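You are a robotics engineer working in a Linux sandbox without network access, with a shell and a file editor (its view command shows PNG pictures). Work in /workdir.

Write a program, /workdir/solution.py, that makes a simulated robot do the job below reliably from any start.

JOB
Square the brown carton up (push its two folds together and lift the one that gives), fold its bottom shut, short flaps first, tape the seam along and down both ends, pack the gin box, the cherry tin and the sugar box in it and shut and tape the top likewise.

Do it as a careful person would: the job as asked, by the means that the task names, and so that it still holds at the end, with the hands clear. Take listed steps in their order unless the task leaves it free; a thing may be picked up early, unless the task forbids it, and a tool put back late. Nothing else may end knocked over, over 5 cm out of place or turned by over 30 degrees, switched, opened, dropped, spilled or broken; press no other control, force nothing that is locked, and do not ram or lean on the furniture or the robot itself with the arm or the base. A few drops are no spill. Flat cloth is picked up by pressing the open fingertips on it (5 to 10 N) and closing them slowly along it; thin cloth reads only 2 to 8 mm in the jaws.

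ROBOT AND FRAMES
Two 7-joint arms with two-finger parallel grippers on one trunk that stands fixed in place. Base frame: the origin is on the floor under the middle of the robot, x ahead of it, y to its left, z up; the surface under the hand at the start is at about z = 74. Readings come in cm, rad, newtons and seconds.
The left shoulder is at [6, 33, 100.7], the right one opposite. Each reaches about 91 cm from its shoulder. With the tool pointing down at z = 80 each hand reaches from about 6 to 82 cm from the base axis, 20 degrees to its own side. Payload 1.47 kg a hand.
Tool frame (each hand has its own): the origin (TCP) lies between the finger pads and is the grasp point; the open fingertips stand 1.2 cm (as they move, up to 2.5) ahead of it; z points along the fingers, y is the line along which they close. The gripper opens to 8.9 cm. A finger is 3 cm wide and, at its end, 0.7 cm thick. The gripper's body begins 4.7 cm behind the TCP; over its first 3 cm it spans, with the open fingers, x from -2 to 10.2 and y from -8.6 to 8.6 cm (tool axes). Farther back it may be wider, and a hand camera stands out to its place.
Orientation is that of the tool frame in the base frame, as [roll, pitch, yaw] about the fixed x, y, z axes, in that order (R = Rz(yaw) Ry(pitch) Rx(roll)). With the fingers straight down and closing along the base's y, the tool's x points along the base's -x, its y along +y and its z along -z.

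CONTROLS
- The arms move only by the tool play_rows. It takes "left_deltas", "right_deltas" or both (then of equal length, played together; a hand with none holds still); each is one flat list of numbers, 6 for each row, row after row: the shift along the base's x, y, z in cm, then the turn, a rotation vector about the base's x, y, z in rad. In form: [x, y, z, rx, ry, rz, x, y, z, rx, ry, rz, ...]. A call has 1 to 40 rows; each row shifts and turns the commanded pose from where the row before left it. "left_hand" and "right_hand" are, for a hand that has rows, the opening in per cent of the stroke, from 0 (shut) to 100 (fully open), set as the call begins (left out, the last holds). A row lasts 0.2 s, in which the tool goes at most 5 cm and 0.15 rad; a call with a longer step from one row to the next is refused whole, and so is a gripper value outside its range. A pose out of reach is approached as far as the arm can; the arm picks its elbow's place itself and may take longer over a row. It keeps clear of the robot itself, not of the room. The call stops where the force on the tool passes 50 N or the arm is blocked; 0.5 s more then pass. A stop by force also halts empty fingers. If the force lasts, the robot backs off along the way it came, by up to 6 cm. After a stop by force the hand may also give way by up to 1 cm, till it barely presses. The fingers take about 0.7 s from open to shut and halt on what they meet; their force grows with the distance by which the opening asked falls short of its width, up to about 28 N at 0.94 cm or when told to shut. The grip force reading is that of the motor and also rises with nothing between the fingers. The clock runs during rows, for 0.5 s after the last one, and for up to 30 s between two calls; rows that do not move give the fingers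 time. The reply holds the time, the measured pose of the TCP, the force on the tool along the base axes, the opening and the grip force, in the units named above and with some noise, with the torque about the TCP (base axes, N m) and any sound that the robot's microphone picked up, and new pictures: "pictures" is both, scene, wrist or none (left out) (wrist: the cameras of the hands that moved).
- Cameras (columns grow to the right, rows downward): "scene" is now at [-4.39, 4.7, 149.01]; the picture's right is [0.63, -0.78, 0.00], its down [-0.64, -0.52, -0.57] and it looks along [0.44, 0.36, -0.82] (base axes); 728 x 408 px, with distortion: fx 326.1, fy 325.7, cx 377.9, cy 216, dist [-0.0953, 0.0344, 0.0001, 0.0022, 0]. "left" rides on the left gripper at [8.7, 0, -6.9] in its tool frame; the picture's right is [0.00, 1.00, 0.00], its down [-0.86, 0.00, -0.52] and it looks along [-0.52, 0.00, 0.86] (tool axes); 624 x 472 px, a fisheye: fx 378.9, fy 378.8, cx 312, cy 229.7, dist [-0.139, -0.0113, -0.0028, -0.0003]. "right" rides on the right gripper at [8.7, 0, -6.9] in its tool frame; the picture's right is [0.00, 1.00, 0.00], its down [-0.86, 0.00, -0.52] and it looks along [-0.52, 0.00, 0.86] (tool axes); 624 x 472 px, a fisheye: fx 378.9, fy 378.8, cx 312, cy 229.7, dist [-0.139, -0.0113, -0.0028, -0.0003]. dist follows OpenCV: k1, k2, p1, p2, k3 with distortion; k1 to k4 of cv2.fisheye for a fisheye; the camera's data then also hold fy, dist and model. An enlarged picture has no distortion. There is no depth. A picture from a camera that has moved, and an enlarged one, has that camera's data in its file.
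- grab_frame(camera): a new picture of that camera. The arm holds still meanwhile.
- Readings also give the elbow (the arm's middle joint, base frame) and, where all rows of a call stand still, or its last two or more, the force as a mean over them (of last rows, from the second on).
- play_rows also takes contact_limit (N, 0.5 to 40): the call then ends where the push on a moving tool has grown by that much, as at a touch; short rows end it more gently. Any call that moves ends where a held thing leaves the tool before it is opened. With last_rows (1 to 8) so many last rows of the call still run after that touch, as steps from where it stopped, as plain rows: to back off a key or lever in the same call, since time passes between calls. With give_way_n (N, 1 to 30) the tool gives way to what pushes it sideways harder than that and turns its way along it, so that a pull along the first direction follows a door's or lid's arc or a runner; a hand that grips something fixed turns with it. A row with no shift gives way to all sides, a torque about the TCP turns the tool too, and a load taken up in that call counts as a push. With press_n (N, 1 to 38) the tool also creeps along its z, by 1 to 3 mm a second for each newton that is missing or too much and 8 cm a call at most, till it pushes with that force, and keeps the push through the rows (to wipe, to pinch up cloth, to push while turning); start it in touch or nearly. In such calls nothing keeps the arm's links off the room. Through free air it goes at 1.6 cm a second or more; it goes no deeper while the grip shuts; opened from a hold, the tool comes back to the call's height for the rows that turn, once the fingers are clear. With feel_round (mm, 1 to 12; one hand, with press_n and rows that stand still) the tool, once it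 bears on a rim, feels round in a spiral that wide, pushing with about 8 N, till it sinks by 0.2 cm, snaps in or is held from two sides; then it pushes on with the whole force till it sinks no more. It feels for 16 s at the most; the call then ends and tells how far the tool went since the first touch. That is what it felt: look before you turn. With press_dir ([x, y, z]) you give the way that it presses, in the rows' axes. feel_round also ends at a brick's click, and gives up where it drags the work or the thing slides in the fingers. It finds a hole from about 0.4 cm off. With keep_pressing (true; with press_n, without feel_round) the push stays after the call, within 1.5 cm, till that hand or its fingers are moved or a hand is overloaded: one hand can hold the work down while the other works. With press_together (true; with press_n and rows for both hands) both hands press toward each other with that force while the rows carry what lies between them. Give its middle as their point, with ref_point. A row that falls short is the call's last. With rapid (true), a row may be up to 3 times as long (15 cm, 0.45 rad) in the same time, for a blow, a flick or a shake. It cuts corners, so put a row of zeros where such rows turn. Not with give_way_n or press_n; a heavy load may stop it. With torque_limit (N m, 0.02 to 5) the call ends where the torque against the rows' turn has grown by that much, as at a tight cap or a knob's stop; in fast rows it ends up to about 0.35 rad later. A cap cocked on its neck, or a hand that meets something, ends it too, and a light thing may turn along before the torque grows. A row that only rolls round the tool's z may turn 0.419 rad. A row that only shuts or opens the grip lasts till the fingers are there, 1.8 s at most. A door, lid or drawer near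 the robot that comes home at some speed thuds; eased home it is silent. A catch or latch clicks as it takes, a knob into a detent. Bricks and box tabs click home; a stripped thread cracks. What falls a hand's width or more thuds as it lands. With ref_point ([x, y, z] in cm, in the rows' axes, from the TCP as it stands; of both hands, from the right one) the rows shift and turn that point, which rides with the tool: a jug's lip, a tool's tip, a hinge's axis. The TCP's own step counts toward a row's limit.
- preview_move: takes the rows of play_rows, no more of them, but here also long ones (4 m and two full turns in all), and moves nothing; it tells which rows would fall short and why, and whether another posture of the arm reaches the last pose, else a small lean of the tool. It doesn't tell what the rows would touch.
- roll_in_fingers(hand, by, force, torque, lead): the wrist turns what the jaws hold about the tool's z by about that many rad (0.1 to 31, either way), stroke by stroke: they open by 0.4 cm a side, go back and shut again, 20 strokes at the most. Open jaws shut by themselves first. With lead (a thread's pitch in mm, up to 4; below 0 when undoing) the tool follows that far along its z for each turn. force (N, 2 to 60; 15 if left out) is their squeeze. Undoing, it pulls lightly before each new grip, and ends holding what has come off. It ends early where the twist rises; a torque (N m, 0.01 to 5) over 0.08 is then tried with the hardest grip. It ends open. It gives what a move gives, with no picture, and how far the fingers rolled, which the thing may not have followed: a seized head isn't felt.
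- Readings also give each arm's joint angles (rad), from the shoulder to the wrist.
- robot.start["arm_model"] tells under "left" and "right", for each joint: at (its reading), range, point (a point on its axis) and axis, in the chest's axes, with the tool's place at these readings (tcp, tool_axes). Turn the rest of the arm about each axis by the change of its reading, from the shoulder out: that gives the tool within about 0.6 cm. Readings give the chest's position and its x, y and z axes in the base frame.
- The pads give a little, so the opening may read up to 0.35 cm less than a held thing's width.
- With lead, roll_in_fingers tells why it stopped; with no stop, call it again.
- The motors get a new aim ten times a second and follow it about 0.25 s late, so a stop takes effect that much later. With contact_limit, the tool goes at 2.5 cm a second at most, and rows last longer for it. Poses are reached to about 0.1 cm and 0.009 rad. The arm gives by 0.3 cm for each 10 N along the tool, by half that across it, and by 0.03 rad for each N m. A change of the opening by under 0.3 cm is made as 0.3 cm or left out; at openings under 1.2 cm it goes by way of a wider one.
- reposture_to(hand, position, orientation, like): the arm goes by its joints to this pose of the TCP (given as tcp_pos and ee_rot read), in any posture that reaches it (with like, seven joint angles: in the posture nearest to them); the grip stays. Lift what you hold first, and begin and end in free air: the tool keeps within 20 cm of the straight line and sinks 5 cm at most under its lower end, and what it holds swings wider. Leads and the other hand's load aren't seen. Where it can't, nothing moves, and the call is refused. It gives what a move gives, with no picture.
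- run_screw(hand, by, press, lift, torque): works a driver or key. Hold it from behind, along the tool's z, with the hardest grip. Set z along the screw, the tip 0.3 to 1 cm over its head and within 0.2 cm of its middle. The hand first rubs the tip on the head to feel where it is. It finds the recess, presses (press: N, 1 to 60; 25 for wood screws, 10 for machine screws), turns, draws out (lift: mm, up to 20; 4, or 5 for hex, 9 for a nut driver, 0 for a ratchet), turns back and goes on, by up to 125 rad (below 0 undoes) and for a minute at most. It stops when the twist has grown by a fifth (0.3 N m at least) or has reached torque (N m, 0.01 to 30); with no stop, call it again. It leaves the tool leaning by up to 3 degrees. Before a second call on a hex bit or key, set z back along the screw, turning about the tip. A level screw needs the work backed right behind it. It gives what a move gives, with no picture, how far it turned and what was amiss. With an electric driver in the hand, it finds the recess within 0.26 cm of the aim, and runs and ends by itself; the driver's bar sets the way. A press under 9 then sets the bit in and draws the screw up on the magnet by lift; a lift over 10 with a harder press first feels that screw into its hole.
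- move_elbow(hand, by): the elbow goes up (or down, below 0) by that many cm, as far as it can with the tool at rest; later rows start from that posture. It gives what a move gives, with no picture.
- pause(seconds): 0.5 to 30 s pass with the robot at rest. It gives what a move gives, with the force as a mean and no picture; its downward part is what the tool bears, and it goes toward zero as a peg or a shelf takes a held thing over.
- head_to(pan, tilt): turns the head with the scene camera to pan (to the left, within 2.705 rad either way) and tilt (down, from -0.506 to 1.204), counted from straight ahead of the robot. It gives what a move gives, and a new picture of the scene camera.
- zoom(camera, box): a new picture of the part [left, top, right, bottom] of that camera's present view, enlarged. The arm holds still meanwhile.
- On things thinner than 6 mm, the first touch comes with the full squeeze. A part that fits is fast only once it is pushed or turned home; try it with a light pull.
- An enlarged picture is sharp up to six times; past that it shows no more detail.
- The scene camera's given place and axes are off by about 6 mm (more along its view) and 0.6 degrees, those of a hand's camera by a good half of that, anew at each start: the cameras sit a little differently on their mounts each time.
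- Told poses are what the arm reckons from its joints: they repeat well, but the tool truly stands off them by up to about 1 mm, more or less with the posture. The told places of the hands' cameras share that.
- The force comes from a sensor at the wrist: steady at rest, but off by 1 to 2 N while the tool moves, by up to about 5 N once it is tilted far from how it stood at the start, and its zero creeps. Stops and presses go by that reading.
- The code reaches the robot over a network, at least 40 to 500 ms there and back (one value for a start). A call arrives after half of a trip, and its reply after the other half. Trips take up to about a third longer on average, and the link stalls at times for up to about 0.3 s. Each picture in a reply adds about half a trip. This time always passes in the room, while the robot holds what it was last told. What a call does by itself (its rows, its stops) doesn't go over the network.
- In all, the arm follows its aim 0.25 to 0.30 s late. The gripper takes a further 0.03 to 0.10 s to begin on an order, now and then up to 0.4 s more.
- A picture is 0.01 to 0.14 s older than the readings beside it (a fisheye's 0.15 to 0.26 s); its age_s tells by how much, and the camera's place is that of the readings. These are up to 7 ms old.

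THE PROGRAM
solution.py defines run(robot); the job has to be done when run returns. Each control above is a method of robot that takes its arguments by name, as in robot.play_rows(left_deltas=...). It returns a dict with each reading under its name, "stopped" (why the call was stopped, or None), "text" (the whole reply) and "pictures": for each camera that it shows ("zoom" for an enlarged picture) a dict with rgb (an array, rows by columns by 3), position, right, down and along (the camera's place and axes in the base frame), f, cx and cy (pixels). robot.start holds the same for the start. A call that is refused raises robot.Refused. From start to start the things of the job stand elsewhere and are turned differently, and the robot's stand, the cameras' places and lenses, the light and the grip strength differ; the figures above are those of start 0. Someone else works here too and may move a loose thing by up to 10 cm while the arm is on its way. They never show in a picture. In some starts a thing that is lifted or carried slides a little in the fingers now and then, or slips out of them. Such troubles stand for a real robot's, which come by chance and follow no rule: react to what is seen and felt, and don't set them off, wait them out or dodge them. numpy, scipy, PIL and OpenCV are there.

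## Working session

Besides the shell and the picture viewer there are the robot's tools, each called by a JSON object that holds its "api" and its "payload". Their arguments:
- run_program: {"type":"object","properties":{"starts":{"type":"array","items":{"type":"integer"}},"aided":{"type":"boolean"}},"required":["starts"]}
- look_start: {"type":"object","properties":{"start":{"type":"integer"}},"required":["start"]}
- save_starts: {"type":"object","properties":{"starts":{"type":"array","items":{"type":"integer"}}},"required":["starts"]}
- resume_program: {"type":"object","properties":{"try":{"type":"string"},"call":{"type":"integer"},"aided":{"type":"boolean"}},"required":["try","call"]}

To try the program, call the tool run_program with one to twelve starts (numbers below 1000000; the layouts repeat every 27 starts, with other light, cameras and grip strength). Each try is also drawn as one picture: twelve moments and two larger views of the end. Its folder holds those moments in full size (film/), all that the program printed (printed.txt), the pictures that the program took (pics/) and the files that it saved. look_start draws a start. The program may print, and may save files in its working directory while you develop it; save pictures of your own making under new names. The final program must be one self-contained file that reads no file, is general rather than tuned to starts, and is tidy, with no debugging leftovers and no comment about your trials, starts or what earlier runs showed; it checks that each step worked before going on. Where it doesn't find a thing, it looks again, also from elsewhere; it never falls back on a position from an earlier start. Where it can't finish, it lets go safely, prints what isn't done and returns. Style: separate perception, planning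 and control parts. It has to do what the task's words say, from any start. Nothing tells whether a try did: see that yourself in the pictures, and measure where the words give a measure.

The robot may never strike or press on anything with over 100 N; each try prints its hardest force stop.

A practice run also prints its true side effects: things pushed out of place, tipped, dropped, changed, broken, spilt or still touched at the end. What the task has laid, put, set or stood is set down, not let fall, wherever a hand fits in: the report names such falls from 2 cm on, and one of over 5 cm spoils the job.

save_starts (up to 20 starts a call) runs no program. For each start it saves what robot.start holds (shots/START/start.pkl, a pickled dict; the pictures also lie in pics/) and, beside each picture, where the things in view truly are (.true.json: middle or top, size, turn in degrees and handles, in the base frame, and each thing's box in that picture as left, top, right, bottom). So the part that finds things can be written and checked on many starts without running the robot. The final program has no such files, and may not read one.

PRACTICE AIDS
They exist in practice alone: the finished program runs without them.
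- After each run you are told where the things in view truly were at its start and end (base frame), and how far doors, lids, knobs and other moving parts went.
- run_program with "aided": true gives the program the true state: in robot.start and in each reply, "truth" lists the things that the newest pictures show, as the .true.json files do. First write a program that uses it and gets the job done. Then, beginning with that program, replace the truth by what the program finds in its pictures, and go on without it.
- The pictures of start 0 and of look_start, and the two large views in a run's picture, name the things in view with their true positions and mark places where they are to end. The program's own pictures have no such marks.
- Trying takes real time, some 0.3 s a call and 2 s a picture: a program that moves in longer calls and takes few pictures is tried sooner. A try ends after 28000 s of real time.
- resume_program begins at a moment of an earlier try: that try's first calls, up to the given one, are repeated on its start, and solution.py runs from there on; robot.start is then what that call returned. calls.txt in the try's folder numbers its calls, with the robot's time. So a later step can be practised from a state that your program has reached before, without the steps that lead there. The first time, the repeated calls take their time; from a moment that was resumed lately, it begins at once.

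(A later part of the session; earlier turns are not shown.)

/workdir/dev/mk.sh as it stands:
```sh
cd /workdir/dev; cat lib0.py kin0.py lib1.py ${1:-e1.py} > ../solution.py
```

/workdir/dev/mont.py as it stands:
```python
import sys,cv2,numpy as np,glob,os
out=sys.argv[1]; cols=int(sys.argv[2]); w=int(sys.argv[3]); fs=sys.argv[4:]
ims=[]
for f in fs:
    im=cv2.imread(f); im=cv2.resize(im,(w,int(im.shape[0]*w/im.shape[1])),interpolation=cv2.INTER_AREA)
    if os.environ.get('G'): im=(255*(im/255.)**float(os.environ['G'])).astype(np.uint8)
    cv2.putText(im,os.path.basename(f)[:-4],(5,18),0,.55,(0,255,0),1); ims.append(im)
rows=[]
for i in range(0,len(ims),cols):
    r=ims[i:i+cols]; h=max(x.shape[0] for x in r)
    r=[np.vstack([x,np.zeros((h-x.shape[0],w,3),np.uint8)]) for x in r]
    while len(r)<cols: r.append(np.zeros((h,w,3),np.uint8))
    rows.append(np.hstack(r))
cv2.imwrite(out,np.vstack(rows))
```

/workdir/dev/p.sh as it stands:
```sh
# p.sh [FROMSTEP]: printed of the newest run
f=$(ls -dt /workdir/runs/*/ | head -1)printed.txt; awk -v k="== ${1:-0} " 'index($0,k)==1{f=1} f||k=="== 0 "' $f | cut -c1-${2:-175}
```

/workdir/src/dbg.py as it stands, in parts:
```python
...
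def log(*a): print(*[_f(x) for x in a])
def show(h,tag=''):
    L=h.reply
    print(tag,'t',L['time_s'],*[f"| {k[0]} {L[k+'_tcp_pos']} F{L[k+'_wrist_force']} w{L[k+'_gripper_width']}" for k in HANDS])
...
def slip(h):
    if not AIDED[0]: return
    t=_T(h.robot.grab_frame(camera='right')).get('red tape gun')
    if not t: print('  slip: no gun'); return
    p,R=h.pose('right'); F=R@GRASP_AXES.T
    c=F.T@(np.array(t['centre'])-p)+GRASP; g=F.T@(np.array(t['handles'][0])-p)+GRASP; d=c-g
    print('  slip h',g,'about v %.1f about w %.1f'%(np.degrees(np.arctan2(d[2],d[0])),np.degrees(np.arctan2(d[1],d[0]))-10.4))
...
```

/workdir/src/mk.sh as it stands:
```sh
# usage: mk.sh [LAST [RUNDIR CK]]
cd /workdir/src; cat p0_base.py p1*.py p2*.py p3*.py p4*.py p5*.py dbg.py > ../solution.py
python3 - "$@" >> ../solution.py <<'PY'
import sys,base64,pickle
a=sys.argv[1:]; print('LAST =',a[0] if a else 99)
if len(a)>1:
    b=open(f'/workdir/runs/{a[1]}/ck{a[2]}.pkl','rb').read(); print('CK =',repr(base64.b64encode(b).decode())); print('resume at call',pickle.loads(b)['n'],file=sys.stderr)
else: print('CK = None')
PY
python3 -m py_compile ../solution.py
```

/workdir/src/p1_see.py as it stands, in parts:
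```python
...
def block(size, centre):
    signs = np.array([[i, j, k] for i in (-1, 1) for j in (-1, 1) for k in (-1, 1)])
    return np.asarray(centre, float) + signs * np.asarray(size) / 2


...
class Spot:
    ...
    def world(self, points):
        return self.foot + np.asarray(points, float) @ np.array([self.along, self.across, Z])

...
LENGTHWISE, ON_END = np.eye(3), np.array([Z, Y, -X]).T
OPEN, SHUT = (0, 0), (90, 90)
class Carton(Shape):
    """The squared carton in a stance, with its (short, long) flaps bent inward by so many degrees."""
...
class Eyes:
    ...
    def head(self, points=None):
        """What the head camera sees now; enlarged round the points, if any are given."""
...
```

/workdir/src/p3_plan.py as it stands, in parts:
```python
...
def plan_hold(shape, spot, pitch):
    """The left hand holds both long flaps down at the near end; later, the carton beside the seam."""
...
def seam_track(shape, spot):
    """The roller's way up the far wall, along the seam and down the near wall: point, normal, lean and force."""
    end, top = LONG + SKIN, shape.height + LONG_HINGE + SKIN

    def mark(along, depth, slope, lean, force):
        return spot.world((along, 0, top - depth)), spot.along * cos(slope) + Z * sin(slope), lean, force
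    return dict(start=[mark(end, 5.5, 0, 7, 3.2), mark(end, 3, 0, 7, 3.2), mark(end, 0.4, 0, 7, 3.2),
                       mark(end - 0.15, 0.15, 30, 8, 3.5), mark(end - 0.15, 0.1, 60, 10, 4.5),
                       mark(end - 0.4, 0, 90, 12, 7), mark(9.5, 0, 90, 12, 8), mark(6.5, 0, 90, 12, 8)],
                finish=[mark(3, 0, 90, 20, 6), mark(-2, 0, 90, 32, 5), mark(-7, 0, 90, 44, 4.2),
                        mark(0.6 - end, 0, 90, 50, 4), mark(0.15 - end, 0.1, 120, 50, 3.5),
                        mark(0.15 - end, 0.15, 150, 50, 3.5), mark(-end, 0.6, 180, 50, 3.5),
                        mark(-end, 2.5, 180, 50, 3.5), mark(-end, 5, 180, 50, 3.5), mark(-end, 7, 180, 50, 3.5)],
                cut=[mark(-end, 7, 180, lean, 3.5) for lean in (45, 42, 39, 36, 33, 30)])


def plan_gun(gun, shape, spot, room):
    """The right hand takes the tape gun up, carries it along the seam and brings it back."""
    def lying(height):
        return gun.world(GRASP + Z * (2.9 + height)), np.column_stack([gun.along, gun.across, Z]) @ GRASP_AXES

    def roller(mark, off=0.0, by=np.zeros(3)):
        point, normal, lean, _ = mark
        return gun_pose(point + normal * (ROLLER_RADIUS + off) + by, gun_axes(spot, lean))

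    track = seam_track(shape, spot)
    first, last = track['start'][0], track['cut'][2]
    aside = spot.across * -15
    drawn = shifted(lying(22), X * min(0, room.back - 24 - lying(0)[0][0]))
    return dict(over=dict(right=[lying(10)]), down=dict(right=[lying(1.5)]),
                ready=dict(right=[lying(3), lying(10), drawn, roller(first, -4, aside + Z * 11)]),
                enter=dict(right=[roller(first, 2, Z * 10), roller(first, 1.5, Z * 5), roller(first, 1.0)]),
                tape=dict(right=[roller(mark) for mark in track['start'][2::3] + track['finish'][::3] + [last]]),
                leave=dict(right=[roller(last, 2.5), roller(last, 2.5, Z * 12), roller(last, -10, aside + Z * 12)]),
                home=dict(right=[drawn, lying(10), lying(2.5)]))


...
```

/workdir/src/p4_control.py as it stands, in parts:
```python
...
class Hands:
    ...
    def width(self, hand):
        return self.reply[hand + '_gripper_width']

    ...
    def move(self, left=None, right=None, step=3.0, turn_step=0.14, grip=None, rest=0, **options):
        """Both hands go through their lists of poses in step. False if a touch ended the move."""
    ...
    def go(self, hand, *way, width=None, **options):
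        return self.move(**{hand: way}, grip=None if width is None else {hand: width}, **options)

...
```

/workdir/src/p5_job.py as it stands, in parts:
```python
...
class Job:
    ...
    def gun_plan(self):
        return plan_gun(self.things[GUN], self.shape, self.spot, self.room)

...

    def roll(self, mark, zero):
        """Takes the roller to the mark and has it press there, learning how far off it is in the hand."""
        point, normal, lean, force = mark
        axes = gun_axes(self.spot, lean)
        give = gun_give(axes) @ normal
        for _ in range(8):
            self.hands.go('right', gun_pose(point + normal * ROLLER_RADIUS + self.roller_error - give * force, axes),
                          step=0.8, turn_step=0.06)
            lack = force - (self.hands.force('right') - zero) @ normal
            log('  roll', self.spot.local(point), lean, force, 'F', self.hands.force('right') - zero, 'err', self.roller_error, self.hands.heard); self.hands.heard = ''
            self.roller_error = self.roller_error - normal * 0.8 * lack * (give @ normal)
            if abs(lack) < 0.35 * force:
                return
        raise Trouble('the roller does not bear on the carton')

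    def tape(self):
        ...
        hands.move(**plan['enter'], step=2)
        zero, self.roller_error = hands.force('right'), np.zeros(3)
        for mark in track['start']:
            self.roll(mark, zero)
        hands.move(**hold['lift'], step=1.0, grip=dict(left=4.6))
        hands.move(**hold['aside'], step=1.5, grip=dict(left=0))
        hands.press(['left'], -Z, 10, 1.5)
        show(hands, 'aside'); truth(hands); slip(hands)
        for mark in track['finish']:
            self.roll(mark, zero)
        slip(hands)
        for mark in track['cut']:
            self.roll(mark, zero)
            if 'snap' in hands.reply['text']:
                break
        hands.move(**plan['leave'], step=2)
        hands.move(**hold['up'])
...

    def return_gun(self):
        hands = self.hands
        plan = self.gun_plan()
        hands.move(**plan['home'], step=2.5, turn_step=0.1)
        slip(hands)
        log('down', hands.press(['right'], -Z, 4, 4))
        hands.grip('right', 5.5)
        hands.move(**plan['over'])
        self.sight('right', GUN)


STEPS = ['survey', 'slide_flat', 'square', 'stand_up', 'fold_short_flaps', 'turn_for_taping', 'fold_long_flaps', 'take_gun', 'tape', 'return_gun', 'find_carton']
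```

View /workdir/runs/042_start20/film.png

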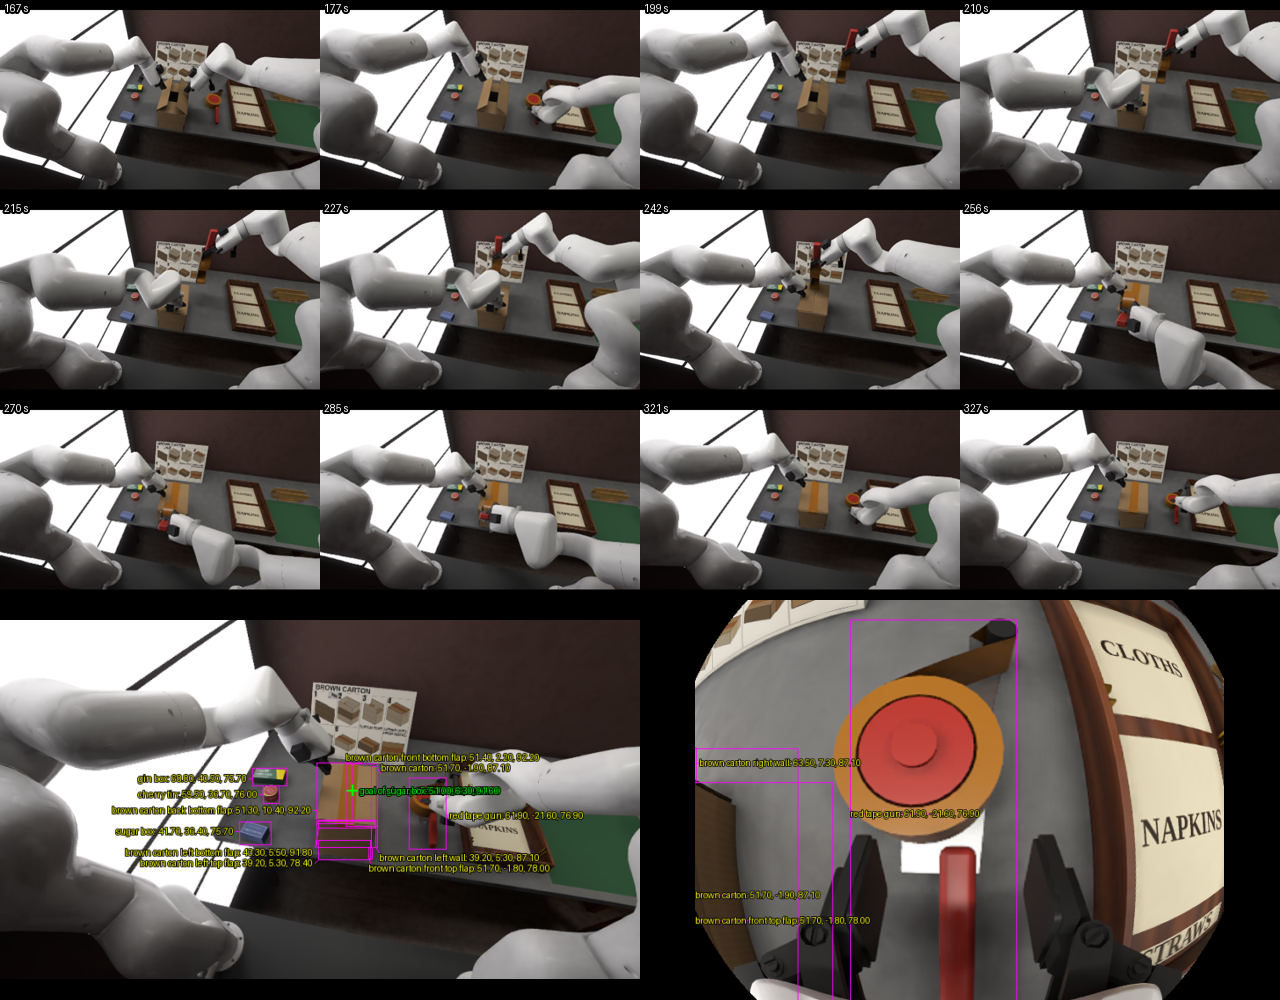

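```bash
cd /workdir && grep -n -i "snap" runs/042_start20/printed.txt runs/042_start20/calls.txt | head; sh dev/p.sh 8 130 | sed -n 33,37p; tail -50 runs/042_start20/calls.txt | cut -c1-150 | head -32 | tail -8; python3 dev/mont.py pics/a.png 2 640 runs/042_start20/pics/235_zoom.png runs/042_start20/pics/184_right.png runs/042_start20/pics/213_right.png runs/042_start20/film/09_285s.png
```

```text
  roll [-12.38   0.    15.88] 50 3.5 F [-3.  -0.5 -0.3] err [ 0.26  0.   -0.14] 
  roll [-12.38   0.    13.38] 50 3.5 F [-2.9 -0.4  0.1] err [ 0.3   0.   -0.14] 
  roll [-12.38   0.    11.38] 50 3.5 F [-3.2 -0.6 -0.1] err [ 0.36  0.01 -0.14] 
  slip h [ 0.09  0.1  -0.05] about v -1.1 about w -0.7
  roll [-12.38   0.    11.38] 45 3.5 F [-5.3 -0.9  0.9] err [ 0.38  0.01 -0.14] 
170 292.4 s play_rows
171 297.1 s play_rows
172 298.6 s play_rows
173 304.6 s play_rows
174 304.8 s grab_frame
175 305.9 s play_rows
176 307.0 s play_rows
177 308.0 s play_rows
```

View /workdir/pics/a.png

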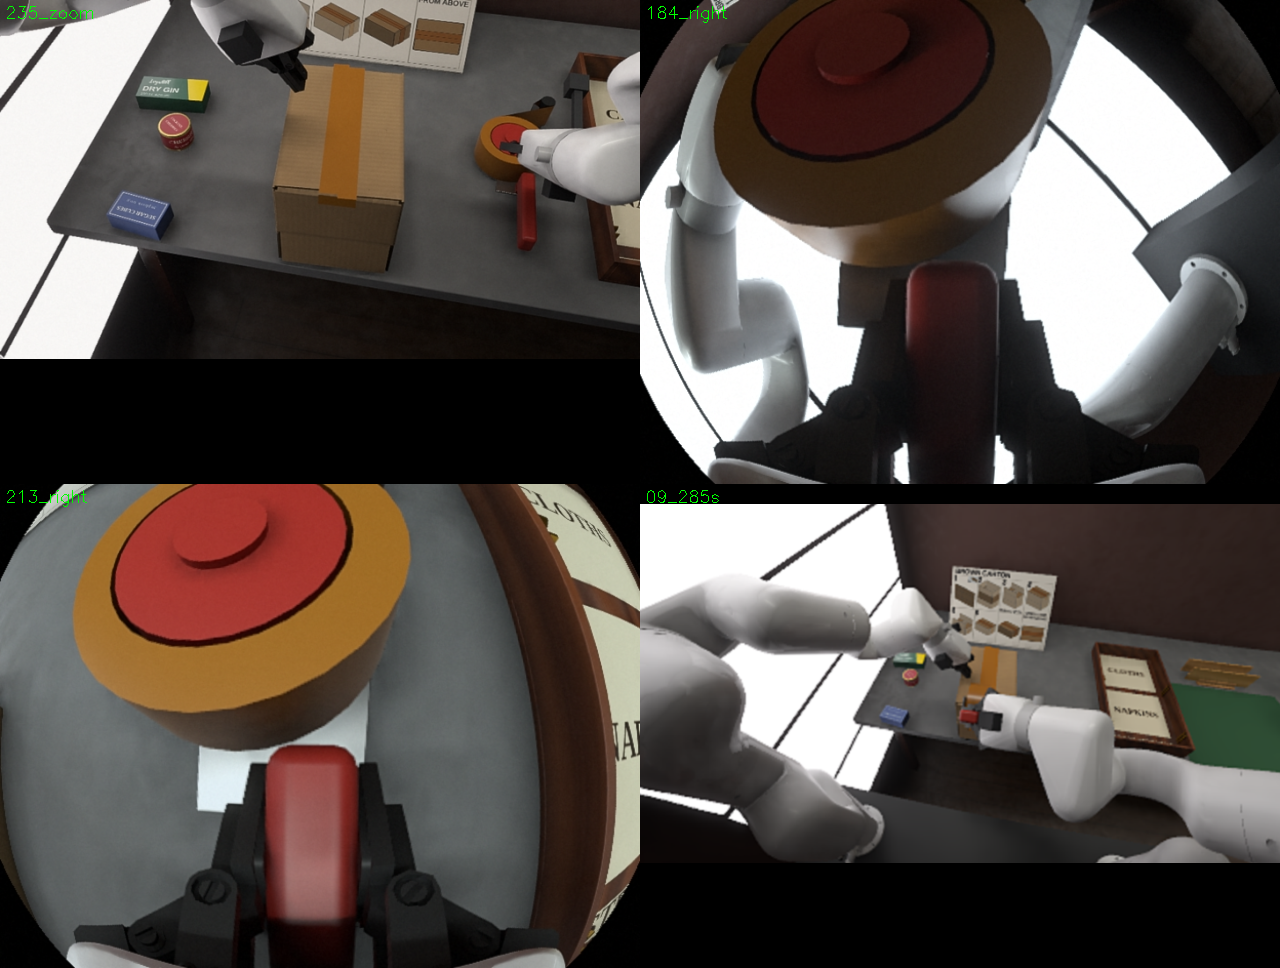

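```bash
cd /workdir && ls runs | tail -22; for r in 025 026 027 028; do echo "--- $r"; grep -v "^  #" runs/${r}_*/printed.txt | cut -c1-170 | tail -32; done
```

```text
031_start14
031_start15
031_start16
031_start17
031_start19
031_start20
031_start21
031_start23
031_start24
031_start25
031_start26
032_start7
033_start7
034_start20
035_start20
036_start20
037_start20
038_start20
039_start20
040_start20
041_start20
042_start20
--- 025
 right err [-0.06  0.02  0.12] [-0.16 -0.13  0.15] [0.052, 0.641, 0.522, 1.213, 0.44, 0.955, 1.751] [-0.1, -0.7, -2.7]
in0 221.5 r [67.21, 5.39, 106.13] F [0.4, -0.9, -3.3] T [0.02, 0.19, 0.04] 2.21 []
in1 222.6 r [66.84, 5.46, 106.2] F [0.2, -0.7, -3.4] T [0.01, 0.17, 0.02] 2.21 []
in2 223.7 r [66.51, 5.41, 106.11] F [0.8, -0.7, -3.4] T [0.0, 0.1, 0.02] 2.21 []
in3 224.7 r [66.29, 5.39, 106.22] F [2.9, -1.4, -3.8] T [-0.02, -0.31, -0.01] 2.21 []
in4 225.7 r [66.02, 5.35, 106.23] F [3.5, -0.9, -3.1] T [0.0, -0.49, -0.03] 2.21 []
in5 226.7 r [65.82, 5.28, 106.31] F [4.4, -0.9, -2.8] T [-0.03, -0.67, -0.06] 2.21 []
in6 227.7 r [65.53, 5.22, 106.29] F [6.0, -0.6, -3.0] T [0.04, -0.95, -0.07] 2.24 []
12.200000000000053
up1 229.9 r [65.53, 5.23, 107.22] F [5.7, -1.0, -4.2] T [-0.03, -0.93, -0.07] 2.24 ['heard: rip']
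up2 231.3 r [65.48, 5.18, 108.25] F [5.8, -0.8, -4.0] T [-0.01, -0.92, -0.07] 2.24 ['heard: rip']
up3 232.7 r [65.47, 5.25, 109.2] F [6.0, -0.9, -4.0] T [0.0, -0.91, -0.05] 2.24 []
up4 234.2 r [65.51, 5.28, 110.2] F [5.7, -1.1, -3.8] T [-0.06, -0.92, -0.08] 2.24 ['heard: rip']
up5 235.6 r [65.45, 5.22, 111.18] F [5.6, -1.0, -3.9] T [0.0, -0.92, -0.07] 2.24 []
arc30 238.1 r [64.48, 5.21, 111.51] F [5.7, -1.0, -3.0] T [-0.02, -0.8, -0.02] 2.24 []
arc60 240.1 r [62.85, 5.24, 111.52] F [4.4, -1.3, -1.4] T [0.06, -0.65, -0.04] 2.24 []
arc90 241.9 r [61.17, 5.32, 111.35] F [4.7, -0.9, -1.6] T [0.06, -0.6, 0.0] 2.24 []
top1 243.6 r [60.39, 5.21, 111.68] F [6.4, -0.9, 1.6] T [0.12, -1.04, 0.03] 2.24 ['heard: rip']
top2 245.0 r [59.42, 5.19, 111.55] F [8.1, -0.3, -0.1] T [0.23, -1.29, 0.02] 2.44 []
top4 246.8 r [57.08, 5.48, 112.2] F [1.9, -0.8, 8.8] T [0.11, -0.68, 0.06] 2.47 []
top6 248.6 r [55.06, 5.47, 112.21] F [2.1, -1.0, 9.1] T [0.07, -0.67, 0.07] 2.47 ['heard: rip']
--- 026
wall 222.3 r [65.88, 5.28, 106.23] F [4.1, -0.5, -3.6] T [0.02, -0.6, -0.05] 2.21 []
up 225.3 r [65.87, 5.27, 111.54] F [3.7, -1.1, -3.1] T [0.01, -0.55, -0.05] 2.21 ['heard: rip, rip']
arc30 226.6 r [65.4, 5.33, 112.15] F [3.2, -1.0, -1.0] T [0.0, -0.35, 0.0] 2.21 []
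arc60 228.2 r [64.16, 5.36, 112.55] F [3.7, -0.7, -1.2] T [0.04, -0.45, 0.03] 2.21 ['heard: rip']
arc90 229.6 r [63.14, 5.41, 112.86] F [2.8, -1.0, 1.8] T [0.06, -0.42, -0.01] 2.21 []
top 232.6 r [57.89, 5.45, 112.98] F [1.1, -1.0, 5.9] T [-0.03, -0.13, 0.02] 2.21 ['heard: rip']
leftoff 235.0 r [57.87, 5.47, 112.98] F [1.3, -0.8, 6.1] T [-0.05, -0.1, 0.04] 2.21 []
STOP stopped in row 11 (left hand): the arm was blocked (forearm on something outside); the commande
 left err [0. 0. 0.] [0. 0. 0.] [0.948, -0.412, -0.524, 2.424, -0.271, 0.764, -3.033] [-1.0, 0.0, 0.5]
STOP stopped in row 2 (left hand): the arm was blocked (forearm on something outside); the commanded
 t 249.9 | l [46.46, 15.17, 96.71] F[-0.9, 0.1, 0.1] w5.36 | r [57.33, 5.8, 112.99] F[0.2, -1.0, 3.4] w2.21
top 252.5 r [50.47, 5.82, 112.99] F [1.0, -1.0, 1.6] T [0.06, 0.07, 0.05] 2.21 ['heard: rip, rip']
top 254.5 r [44.5, 5.81, 112.96] F [0.9, -0.7, 2.8] T [0.08, 0.07, 0.04] 2.21 ['heard: rip']
top 256.3 r [39.43, 5.88, 112.96] F [0.9, -0.6, 3.1] T [-0.03, 0.08, 0.06] 2.21 ['heard: rip']
20 (2, 'every row is in reach')
30 (2, 'every row is in reach')
40 (3, 'every row is in reach')
50 (3, 'every row is in reach')
60 (4, 'every row is in reach')
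--- 027
repost left 19.5 [ 0.34  0.01 -0.06  1.99  0.37  1.08  2.5 ] [0.461, 0.012, -0.185, 1.988, 0.377, 1.077, 2.489] None
 t 270.6 | l [51.98, 12.04, 95.0] F[-4.4, 1.3, 9.9] w0.0 | r [39.5, 5.93, 112.77] F[0.0, -1.0, -3.7] w2.21
lean 274.6 r [26.41, 5.43, 106.37] F [0.4, -1.2, -3.3] T [0.12, 0.41, 0.14] 2.21 []
 right err [ 0.11 -0.02 -0.25] [-0.09  0.5   0.17] [0.318, -0.887, 0.99, 2.66, 1.939, 0.143, 0.81] [0.4, -1.2, -3.3]
arc0 276.2 r [25.79, 5.43, 106.39] F [0.8, -1.6, -3.8] T [0.18, 0.4, 0.19] 2.21 []
arc30 277.4 r [25.34, 5.48, 106.52] F [0.5, -1.3, -3.6] T [0.15, 0.4, 0.14] 2.21 []
arc60 278.5 r [25.16, 5.42, 106.41] F [0.8, -1.5, -4.1] T [0.2, 0.4, 0.17] 2.21 []
arc90 279.6 r [25.25, 5.47, 106.05] F [0.6, -1.2, -3.9] T [0.18, 0.38, 0.14] 2.21 []
down2 281.2 r [25.21, 5.38, 104.04] F [0.6, -1.2, -3.9] T [0.16, 0.41, 0.14] 2.21 []
down4 282.9 r [25.17, 5.42, 102.06] F [0.6, -1.3, -4.0] T [0.17, 0.39, 0.14] 2.21 []
down5.5 284.3 r [25.23, 5.37, 100.6] F [0.8, -1.3, -4.1] T [0.18, 0.39, 0.17] 2.21 []
cut45 286.3 r [27.79, 5.49, 102.7] F [0.4, -1.4, -3.7] T [0.15, 0.42, 0.13] 2.21 []
cut40 287.5 r [29.18, 5.43, 103.51] F [-0.7, -1.4, -4.3] T [0.18, 0.6, 0.07] 2.21 ['heard: snap']
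cut35 288.7 r [30.72, 5.43, 104.33] F [-2.2, -0.7, -4.1] T [0.2, 0.73, 0.01] 2.21 []
cut30 290.3 r [32.24, 5.42, 105.02] F [-4.7, -1.8, -1.8] T [0.03, 0.84, -0.1] 2.21 []
cut25 291.6 r [33.82, 5.43, 105.6] F [-5.3, -2.2, 0.1] T [-0.12, 0.79, -0.18] 2.24 []
cut20 292.8 r [35.4, 5.46, 106.11] F [-6.6, -1.8, 2.6] T [-0.15, 0.85, -0.22] 2.24 []
away 295.3 r [32.54, 5.46, 105.83] F [0.4, -1.0, -3.9] T [0.18, 0.25, 0.07] 2.21 []
away 300.5 r [32.59, -4.57, 105.8] F [0.3, -1.1, -3.6] T [0.17, 0.25, 0.05] 2.21 []
--- 028
  slip  h [ 0.08 -0.03 -0.08] about v -0.6 about w 0.2
[[-0.82  0.49  0.28]
 [ 0.47  0.87 -0.14]
 [-0.31  0.01 -0.95]]
 t 257.9 | l [54.31, 11.85, 95.1] F[-3.7, 1.1, 9.9] w0.0 | r [57.33, 5.79, 112.98] F[0.4, -1.2, 3.4] w2.21
  slip  h [ 0.08 -0.01 -0.1 ] about v -0.0 about w 0.2
top 261.2 r [48.51, 5.36, 113.03] F [1.5, -1.5, 6.4] T [0.08, -0.13, 0.04] 2.21 ['heard: rip, rip']
top 263.6 r [40.52, 5.34, 113.04] F [1.6, -0.7, 7.6] T [0.17, -0.15, 0.04] 2.21 ['heard: rip, rip']
  slip  h [ 0.14  0.   -0.69] about v 4.6 about w 0.2
lean 267.1 r [28.57, 5.43, 107.99] F [-0.3, -1.4, 5.0] T [0.03, -0.56, 0.11] 2.21 ['heard: rip']
  slip  h [ 0.14 -0.07 -0.67] about v 5.0 about w 0.7
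arc0 269.9 r [26.57, 5.4, 107.9] F [-1.5, -1.4, 4.2] T [-0.04, -0.29, 0.1] 2.21 []
arc30 271.1 r [26.34, 5.5, 107.64] F [0.5, -1.3, -3.8] T [0.1, 0.4, 0.13] 2.21 ['heard: rip']
arc60 272.1 r [26.16, 5.49, 107.52] F [0.7, -1.4, -3.9] T [0.12, 0.4, 0.16] 2.21 []
arc90 273.1 r [26.2, 5.5, 107.19] F [0.6, -1.2, -3.9] T [0.11, 0.4, 0.14] 2.21 []
  slip  h [ 0.14  0.09 -0.72] about v 5.1 about w -0.7
down2 275.1 r [26.22, 5.48, 105.21] F [0.4, -1.2, -3.9] T [0.1, 0.41, 0.13] 2.21 []
down4 276.7 r [26.19, 5.43, 103.2] F [0.6, -1.4, -4.0] T [0.13, 0.39, 0.16] 2.21 []
down5.5 278.1 r [26.21, 5.5, 101.71] F [0.7, -1.3, -3.8] T [0.1, 0.41, 0.15] 2.21 []
  slip  h [ 0.15  0.06 -0.72] about v 5.2 about w -0.0
cut45 280.2 r [27.4, 5.52, 102.77] F [0.4, -1.2, -3.9] T [0.11, 0.39, 0.13] 2.21 []
cut41 281.4 r [28.61, 5.45, 103.46] F [0.4, -1.4, -3.9] T [0.12, 0.35, 0.11] 2.21 []
cut37 282.8 r [29.85, 5.51, 104.15] F [-2.6, -1.2, -3.4] T [0.08, 0.74, 0.12] 2.21 ['heard: snap']
away 284.8 r [26.87, 5.45, 104.17] F [0.6, -1.3, -3.6] T [0.1, 0.37, 0.12] 2.21 []
away 288.4 r [26.85, -6.52, 104.14] F [0.2, -0.9, -3.8] T [0.09, 0.36, 0.08] 2.21 []
  slip  h [ 0.1   0.04 -0.63] about v 4.4 about w -0.2
```

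```bash
cd /workdir && python3 - <<'E'
from PIL import Image
im=Image.open('runs/042_start20/pics/235_zoom.png'); print(im.size)
w,h=im.size
im.crop((int(w*.38),int(h*.1),int(w*.68),int(h*.8))).resize((800,1040),Image.LANCZOS).save('pics/a.png')
E
```

```text
(728, 409)
```

View /workdir/pics/a.png

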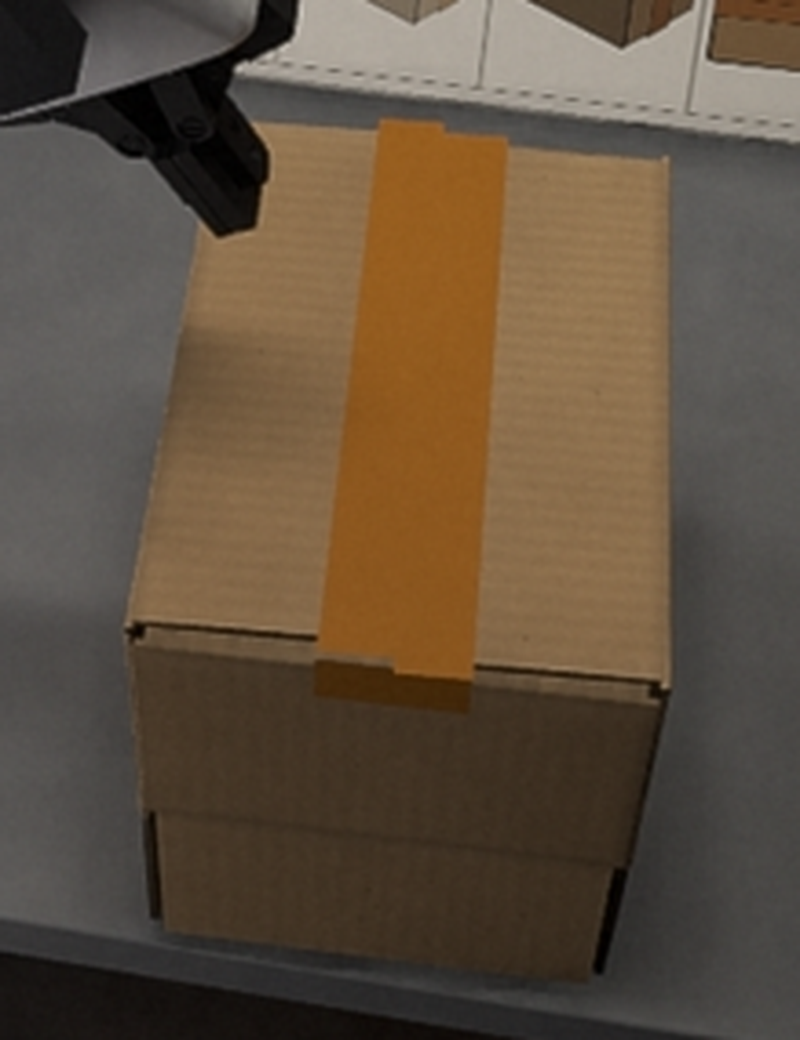

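```bash
cd /workdir && stat -c '%y %n' runs/031_*/printed.txt runs/030_*/printed.txt runs/029_*/printed.txt runs/031_start14/solution.py runs/032*/solution.py | sort | cut -c12-19,36-; ls pics | head -40; ls runs/028*/pics | tail -8
```

```text
00:33:22 runs/029_start22/printed.txt
00:33:22 runs/029_start7/printed.txt
00:33:22 runs/029_start18/printed.txt
00:35:31 runs/030_start11/printed.txt
00:35:32 runs/030_start0/printed.txt
00:35:33 runs/030_start2/printed.txt
00:35:33 runs/030_start5/printed.txt
00:36:14 runs/030_start9/printed.txt
00:36:14 runs/030_start12/printed.txt
00:36:18 runs/030_start6/printed.txt
00:36:19 runs/030_start8/printed.txt
00:37:02 runs/030_start3/printed.txt
00:37:06 runs/030_start1/printed.txt
00:37:10 runs/030_start4/printed.txt
00:37:11 runs/030_start10/printed.txt
00:38:10 runs/031_start16/printed.txt
00:38:13 runs/031_start24/printed.txt
00:38:13 runs/031_start20/printed.txt
00:38:13 runs/031_start25/printed.txt
00:38:36 runs/031_start26/printed.txt
00:38:38 runs/031_start21/printed.txt
00:38:40 runs/031_start13/printed.txt
00:38:40 runs/031_start23/printed.txt
00:39:01 runs/031_start14/solution.py
00:39:01 runs/031_start19/printed.txt
00:39:02 runs/031_start14/printed.txt
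00:39:03 runs/031_start17/printed.txt
00:39:04 runs/031_start15/printed.txt
00:43:14 runs/032_start7/solution.py
a.png
m0.png
m1.png
m2.png
277_scene.json
277_scene.png
278_right.json
278_right.png
279_scene.json
279_scene.png
280_zoom.json
280_zoom.png
```

```bash
cd /workdir && grep -il "leaflet\|zoom" -r dev/*.py | head; ls runs/00[1-3]*/pics | head -30; python3 dev/mont.py pics/a.png 2 640 runs/028*/pics/280_zoom.png runs/027*/pics/$(ls runs/027*/pics | grep zoom.png | tail -1)
```

```text
dev/e1.py
dev/kin0.py
000_left.json
000_left.png
000_right.json
000_right.png
000_scene.json
000_scene.png
002_scene.json
002_scene.png
003_zoom.json
003_zoom.png
004_scene.json
004_scene.png
005_right.json
005_right.png
005_scene.json
005_scene.png
```

View /workdir/pics/a.png

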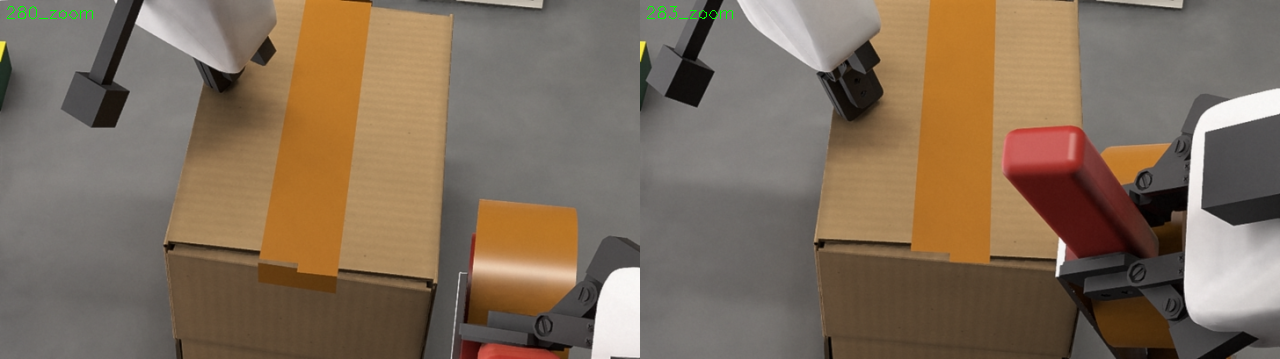

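```bash
cd /workdir && python3 - <<'E'
import re
p='src/p3_plan.py'; s=open(p).read()
a=s.index("    return dict(start=[mark(end, 5.5"); b=s.index("def plan_gun")
s=s[:a]+'''    return dict(start=[mark(end, 5.5, 0, 7, 4.3), mark(end, 3, 0, 7, 4.3), mark(end, 0.4, 0, 7, 4.3),
                       mark(end - 0.15, 0.15, 30, 8, 4.5), mark(end - 0.15, 0.1, 60, 10, 5),
                       mark(end - 0.4, 0, 90, 12, 7), mark(9.5, 0, 90, 12, 8), mark(6.5, 0, 90, 12, 8)],
                along=[mark(3, 0, 90, 20, 6), mark(-2, 0, 90, 32, 5.5), mark(-7, 0, 90, 44, 5), mark(1 - end, 0, 90, 50, 5)],
                finish=[mark(-end, 0, 115, 50, 4.5), mark(-end, 0, 150, 50, 4.5), mark(-end, 0.6, 180, 50, 4.3),
                        mark(-end, 2, 180, 50, 4.3), mark(-end, 4, 180, 50, 4.3), mark(-end, 5.8, 180, 50, 4.3)],
                cut=[mark(-end, 5.5, 180, lean, 3) for lean in (45, 42, 40, 38, 36, 34, 32)])


'''+s[b:]
s=s.replace("track['start'][2::3] + track['finish'][::3] + [last]","track['start'][2::3] + track['along'][::3] + [last]")
open(p,'w').write(s)
p='src/p5_job.py'; s=open(p).read()
a=s.index("        for mark in track['finish']:"); b=s.index("    def return_gun")
s=s[:a]+'''        for mark in track['along']:
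            self.roll(mark, zero)
        self.saved = [zero, self.roller_error, pitch]

    def tape2(self):
        hands = self.hands
        zero, self.roller_error, pitch = self.saved
        hold, plan, track = plan_hold(self.shape, self.spot, pitch), self.gun_plan(), seam_track(self.shape, self.spot)
        for mark in track['finish']:
            self.roll(mark, zero)
            log('   T', hands.reply['right_ft_torque'], hands.width('right'))
        slip(hands)
        for mark in track['cut']:
            self.roll(mark, zero, 1, 0)
            log('   T', hands.reply['right_ft_torque'], hands.width('right'))
            if 'snap' in hands.reply['text']:
                break
        for pose in plan['leave']['right']:
            hands.go('right', pose, step=2); show(hands, 'leave' + hands.heard)
        hands.move(**hold['up'])
        self.eyes.head(self.spot.world(block((26, 18, 18), (0, 0, 9))))
        self.shape = Carton(LENGTHWISE, SHUT, self.shape.other_flaps)

'''+s[b:]
s=s.replace("def roll(self, mark, zero):","def roll(self, mark, zero, tries=8, gain=0.7):").replace("for _ in range(8):\n            self.hands.go('right', gun_pose","for _ in range(tries):\n            self.hands.go('right', gun_pose")
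s=s.replace("normal * 0.8 * lack * (give @ normal)","normal * gain * lack * (give @ normal)").replace("if abs(lack) < 0.35 * force:","if -0.4 * force < lack < force - 3.6 or not gain:")
s=s.replace("'tape', 'return_gun'","'tape', 'tape2', 'return_gun'")
open(p,'w').write(s)
E
sh src/mk.sh 9 041_start20 7; python3 dev/mont.py pics/a.png 1 900 $(ls runs/00[1-3]*/pics/003_zoom.png | head -1)
```

```text
resume at call 99
```

{"api": "resume_program", "payload": {"try": "runs/041_start20", "call": 99, "aided": true}}

```text
start 20: the program ran to its end; ended at 283 s after 60 calls; force stops 0; side effects: kit taper is still touched; picture: runs/043_start20/film.png
truly, at the start (base frame, cm): brown carton middle [56.8, 16.0, 74.2], turned -90.0 degrees; gin box middle [68.8, 40.5, 75.7], turned -85.0 degrees; brown carton inside top [52.3, 16.0, 82.3], turned -90.0 degrees; cherry tin middle [59.5, 36.7, 76.0], turned -126.0 degrees; sugar box middle [41.7, 36.4, 75.7], turned 83.0 degrees; brown carton back wall middle [56.8, 0.0, 75.1], turned to 178.0 degrees (shut 90.0, open 0.0); brown carton back bottom flap middle [47.7, 0.0, 75.1], turned to 0.0 degrees (shut 90.0, open 0.0); brown carton back top flap middle [65.9, 0.0, 75.1], turned to 0.0 degrees (shut 90.0, open 0.0); red tape gun middle [61.7, -21.8, 76.9], turned -2.0 degrees; brown carton front bottom flap middle [47.7, 16.0, 74.2], turned to 0.0 degrees (shut 90.0, open 0.0); brown carton left wall middle [56.8, 20.0, 74.8], turned to 2.0 degrees (shut 90.0, open 0.0); brown carton left bottom flap middle [48.1, 20.0, 74.8], turned to 0.0 degrees (shut 90.0, open 0.0); brown carton front top flap middle [65.9, 16.0, 74.2], turned to 0.0 degrees (shut 90.0, open 0.0); brown carton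 left top flap middle [65.5, 20.0, 74.8], turned to 0.0 degrees (shut 90.0, open 0.0)
truly, at the end (base frame, cm): brown carton middle [50.6, -2.1, 87.1], turned 2.0 degrees; gin box middle [68.8, 40.5, 75.7], turned -85.0 degrees; brown carton inside top [50.3, 6.1, 91.6], turned 2.0 degrees; cherry tin middle [59.5, 36.7, 76.0], turned -126.0 degrees; sugar box middle [41.7, 36.4, 75.7], turned 83.0 degrees; red tape gun middle [41.9, -8.2, 112.9], turned 2.0 degrees; brown carton back bottom flap middle [50.7, 10.2, 92.2], turned to 90.2 degrees (shut 90.0, open 0.0); brown carton left bottom flap middle [42.4, 5.6, 91.8], turned to 89.9 degrees (shut 90.0, open 0.0); brown carton front bottom flap middle [50.4, 1.9, 92.2], turned to 90.2 degrees (shut 90.0, open 0.0); brown carton right bottom flap middle [58.7, 6.5, 91.8], turned to 90.0 degrees (shut 90.0, open 0.0); brown carton back wall middle [50.5, 14.3, 87.1], turned to 92.2 degrees (shut 90.0, open 0.0); brown carton left wall middle [38.4, 5.6, 87.1], turned to 87.8 degrees (shut 90.0, open 0.0); brown carton right wall middle [62.7, 6.5, 87.1], turned to 87.8 degrees (shut 90.0, open 0.0); brown carton back top flap middle [50.5, 14.2, 78.0], turned to 0.2 degrees (shut 90.0, open 0.0); brown carton left top flap middle [38.4, 5.6, 78.4], turned to 0.0 degrees (shut 90.0, open 0.0); brown carton front top flap middle [50.5, -2.1, 78.0], turned to 0.9 degrees (shut 90.0, open 0.0)
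truly, parts that move: brown carton back wall turns from 90 (shut) to 0 (open) degrees: 178 at the start, 92.1 to 178 on the way, 92.2 at the end; brown carton back bottom flap turns from 90 (shut) to 0 (open) degrees: 0 at the start, 0 to 90.3 on the way, 90.2 at the end; brown carton back top flap turns from 90 (shut) to 0 (open) degrees: 0 at the start, -0.3 to 0.7 on the way, 0.2 at the end; brown carton front bottom flap turns from 90 (shut) to 0 (open) degrees: 0 at the start, 0 to 90.3 on the way, 90.2 at the end; brown carton left wall turns from 90 (shut) to 0 (open) degrees: 2 at the start, 2 to 87.9 on the way, 87.8 at the end; brown carton left bottom flap turns from 90 (shut) to 0 (open) degrees: 0 at the start, 0 to 90 on the way, 89.9 at the end; brown carton front top flap turns from 90 (shut) to 0 (open) degrees: 0 at the start, 0 to 1.1 on the way, 0.9 at the end; brown carton left top flap turns from 90 (shut) to 0 (open) degrees: 0 at the start, 0 to 0 on the way, 0 at the end
 | ([50.2, -2.2, 87.1], 1.0, 90)
  slip h [ 0.11 -0.1  -0.15] about v -0.3 about w 0.7
  roll [ 3.    0.   18.38] 20 6 F [ 0.9 -0.2  7.3] err [-0.45 -0.01 -0.13] heard: rip, rip
  roll [-2.   -0.   18.38] 32 5.5 F [1.  0.2 7.3] err [-0.45 -0.01 -0.08] heard: rip
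  roll [-7.   -0.   18.38] 44 5 F [ 0.9 -0.7  6.3] err [-0.45 -0.01  0.03] heard: rip, rip
  roll [-11.38  -0.    18.38] 50 5 F [-0.2 -1.1  5.4] err [-0.45 -0.01  0.14] heard: rip
== done 8 tape call 137 sim 256.6 real 152
== 9 tape2
  roll [-12.38  -0.    18.38] 50 4.5 F [ 0.2 -0.6 -0.6] err [-0.45 -0.01  0.18] 
  roll [-12.38  -0.    18.38] 50 4.5 F [ 0.2 -0.6 -0.3] err [-0.36 -0.   -0.03] 
  roll [-12.38  -0.    18.38] 50 4.5 F [ 0.4 -0.6 -0.4] err [-0.27 -0.   -0.23] 
  roll [-12.38  -0.    18.38] 50 4.5 F [-0.8 -0.4  0.4] err [-0.17 -0.   -0.43] 
  roll [-12.38  -0.    18.38] 50 4.5 F [-2.4 -0.4  2.8] err [-0.1  -0.   -0.59] 
  roll [-12.38  -0.    18.38] 50 4.5 F [-2.5 -0.6  2.9] err [-0.08 -0.   -0.62] 
   T [0.04, 0.38, 0.1] 2.21
  roll [-12.38  -0.    18.38] 50 4.5 F [-2.8 -0.7  2.6] err [-0.07 -0.   -0.66] 
   T [0.02, 0.51, 0.1] 2.21
  roll [-12.38  -0.    17.78] 50 4.3 F [-2.1 -0.6 -0.1] err [-0.05 -0.   -0.67] heard: rip
  roll [-12.38  -0.    17.78] 50 4.3 F [-3.5 -0.5  0. ] err [ 0.12  0.   -0.67] 
  roll [-12.38  -0.    17.78] 50 4.3 F [-3.6 -0.7 -0.1] err [ 0.18  0.   -0.67] 
   T [0.04, 0.94, 0.07] 2.21
  roll [-12.38  -0.    16.38] 50 4.3 F [-3.7 -0.7 -0.5] err [ 0.23  0.   -0.67] heard: rip
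   T [0.09, 1.04, 0.12] 2.21
  roll [-12.38  -0.    14.38] 50 4.3 F [-3.5 -0.7  0.1] err [ 0.28  0.   -0.67] 
  roll [-12.38  -0.    14.38] 50 4.3 F [-3.6 -0.6 -0.3] err [ 0.34  0.   -0.67] heard: rip
   T [0.08, 0.98, 0.11] 2.21
  roll [-12.38  -0.    12.58] 50 4.3 F [-4.3 -0.2  0.1] err [ 0.39  0.   -0.67] 
   T [0.09, 1.07, 0.13] 2.24
  slip h [ 0.14  0.14 -0.05] about v -0.9 about w -0.9
  roll [-12.38  -0.    12.88] 45 3 F [-3.1 -0.7 -0.5] err [ 0.39  0.   -0.67] 
   T [0.07, 0.96, 0.09] 2.24
  roll [-12.38  -0.    12.88] 42 3 F [-4.6 -1.3  0.7] err [ 0.39  0.   -0.67] heard: snap
   T [-0.01, 0.91, -0.04] 2.24
leave t 276.7 | l [49.62, 12.98, 94.76] F[0.7, 0.5, 8.0] w0.0 | r [24.66, 6.53, 103.78] F[0.6, -1.2, -3.9] w2.21
leave t 278.7 | l [49.62, 12.97, 94.76] F[0.8, 0.1, 7.6] w0.0 | r [24.66, 6.53, 115.79] F[0.4, -1.2, -3.9] w2.21
leave t 281.5 | l [49.62, 12.97, 94.76] F[0.6, 0.4, 7.9] w0.0 | r [37.32, -8.28, 115.77] F[0.5, -1.1, -3.8] w2.21
== done 9 tape2 call 159 sim 283.0 real 79
```

View /workdir/pics/a.png

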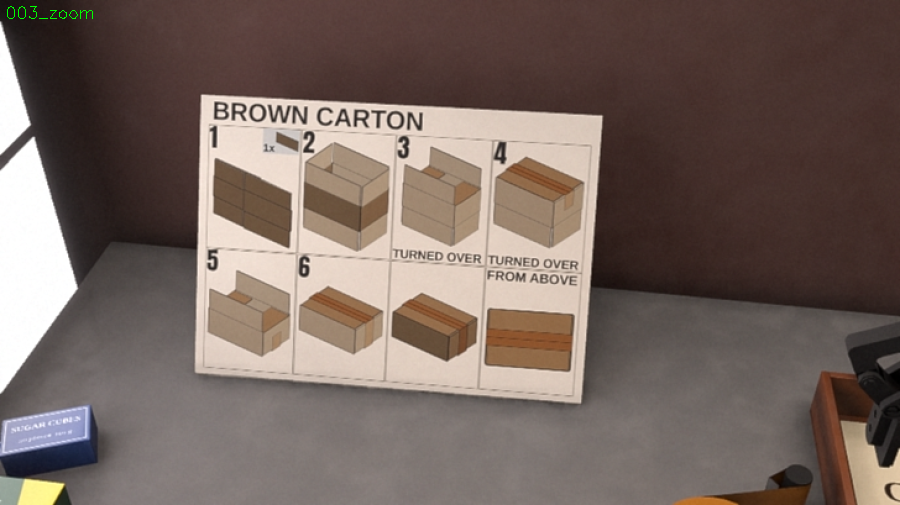

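```bash
cd /workdir && sh dev/p.sh 8 130 | sed -n 7,22p; python3 dev/mont.py pics/a.png 1 800 runs/043_start20/pics/$(ls runs/043*/pics | grep zoom.png | tail -1)
```

```text
  #  bB=90 bW=92 fB=90 lB=90 lW=88 rB=90 | ([50.2, -2.2, 87.1], 1.0, 90)
  roll [12.38  0.   12.88] 7 4.3 F [ 2.9 -0.2 -0.1] err [0. 0. 0.] 
  roll [12.38  0.   12.88] 7 4.3 F [ 3.6  0.  -0.2] err [-0.21 -0.    0.  ] 
  roll [12.38  0.   12.88] 7 4.3 F [ 4.1 -0.1 -0.3] err [-0.32 -0.    0.  ] 
  roll [12.38  0.   15.38] 7 4.3 F [ 4.2 -0.1 -0.2] err [-0.35 -0.    0.  ] heard: rip
  roll [12.38  0.   17.98] 7 4.3 F [ 4.1 -0.3 -0.3] err [-0.37 -0.    0.  ] heard: rip
  roll [12.23  0.   18.23] 8 4.5 F [4.1 0.  1.5] err [-0.4 -0.   0. ] heard: rip
  roll [12.23  0.   18.28] 10 5 F [2.5 0.1 3.3] err [-0.42 -0.01 -0.01] 
  roll [11.98  0.   18.38] 12 7 F [ 0.6 -0.2  6.3] err [-0.45 -0.01 -0.07] 
  roll [ 9.5   0.   18.38] 12 8 F [ 0.8 -0.3  6.9] err [-0.45 -0.01 -0.09] heard: rip
  roll [ 6.5   0.   18.38] 12 8 F [ 0.8 -0.1  7.8] err [-0.45 -0.01 -0.12] heard: rip
aside t 244.5 | l [49.34, 12.92, 94.75] F[-4.9, 1.0, 9.6] w0.0 | r [55.52, 6.87, 113.03] F[1.1, -0.8, 4.5] w2.21
  #  bB=90 bW=92 fB=90 lB=90 lW=88 rB=90 | ([50.2, -2.2, 87.1], 1.0, 90)
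  slip h [ 0.11 -0.1  -0.15] about v -0.3 about w 0.7
  roll [ 3.    0.   18.38] 20 6 F [ 0.9 -0.2  7.3] err [-0.45 -0.01 -0.13] heard: rip, rip
  roll [-2.   -0.   18.38] 32 5.5 F [1.  0.2 7.3] err [-0.45 -0.01 -0.08] heard: rip
```

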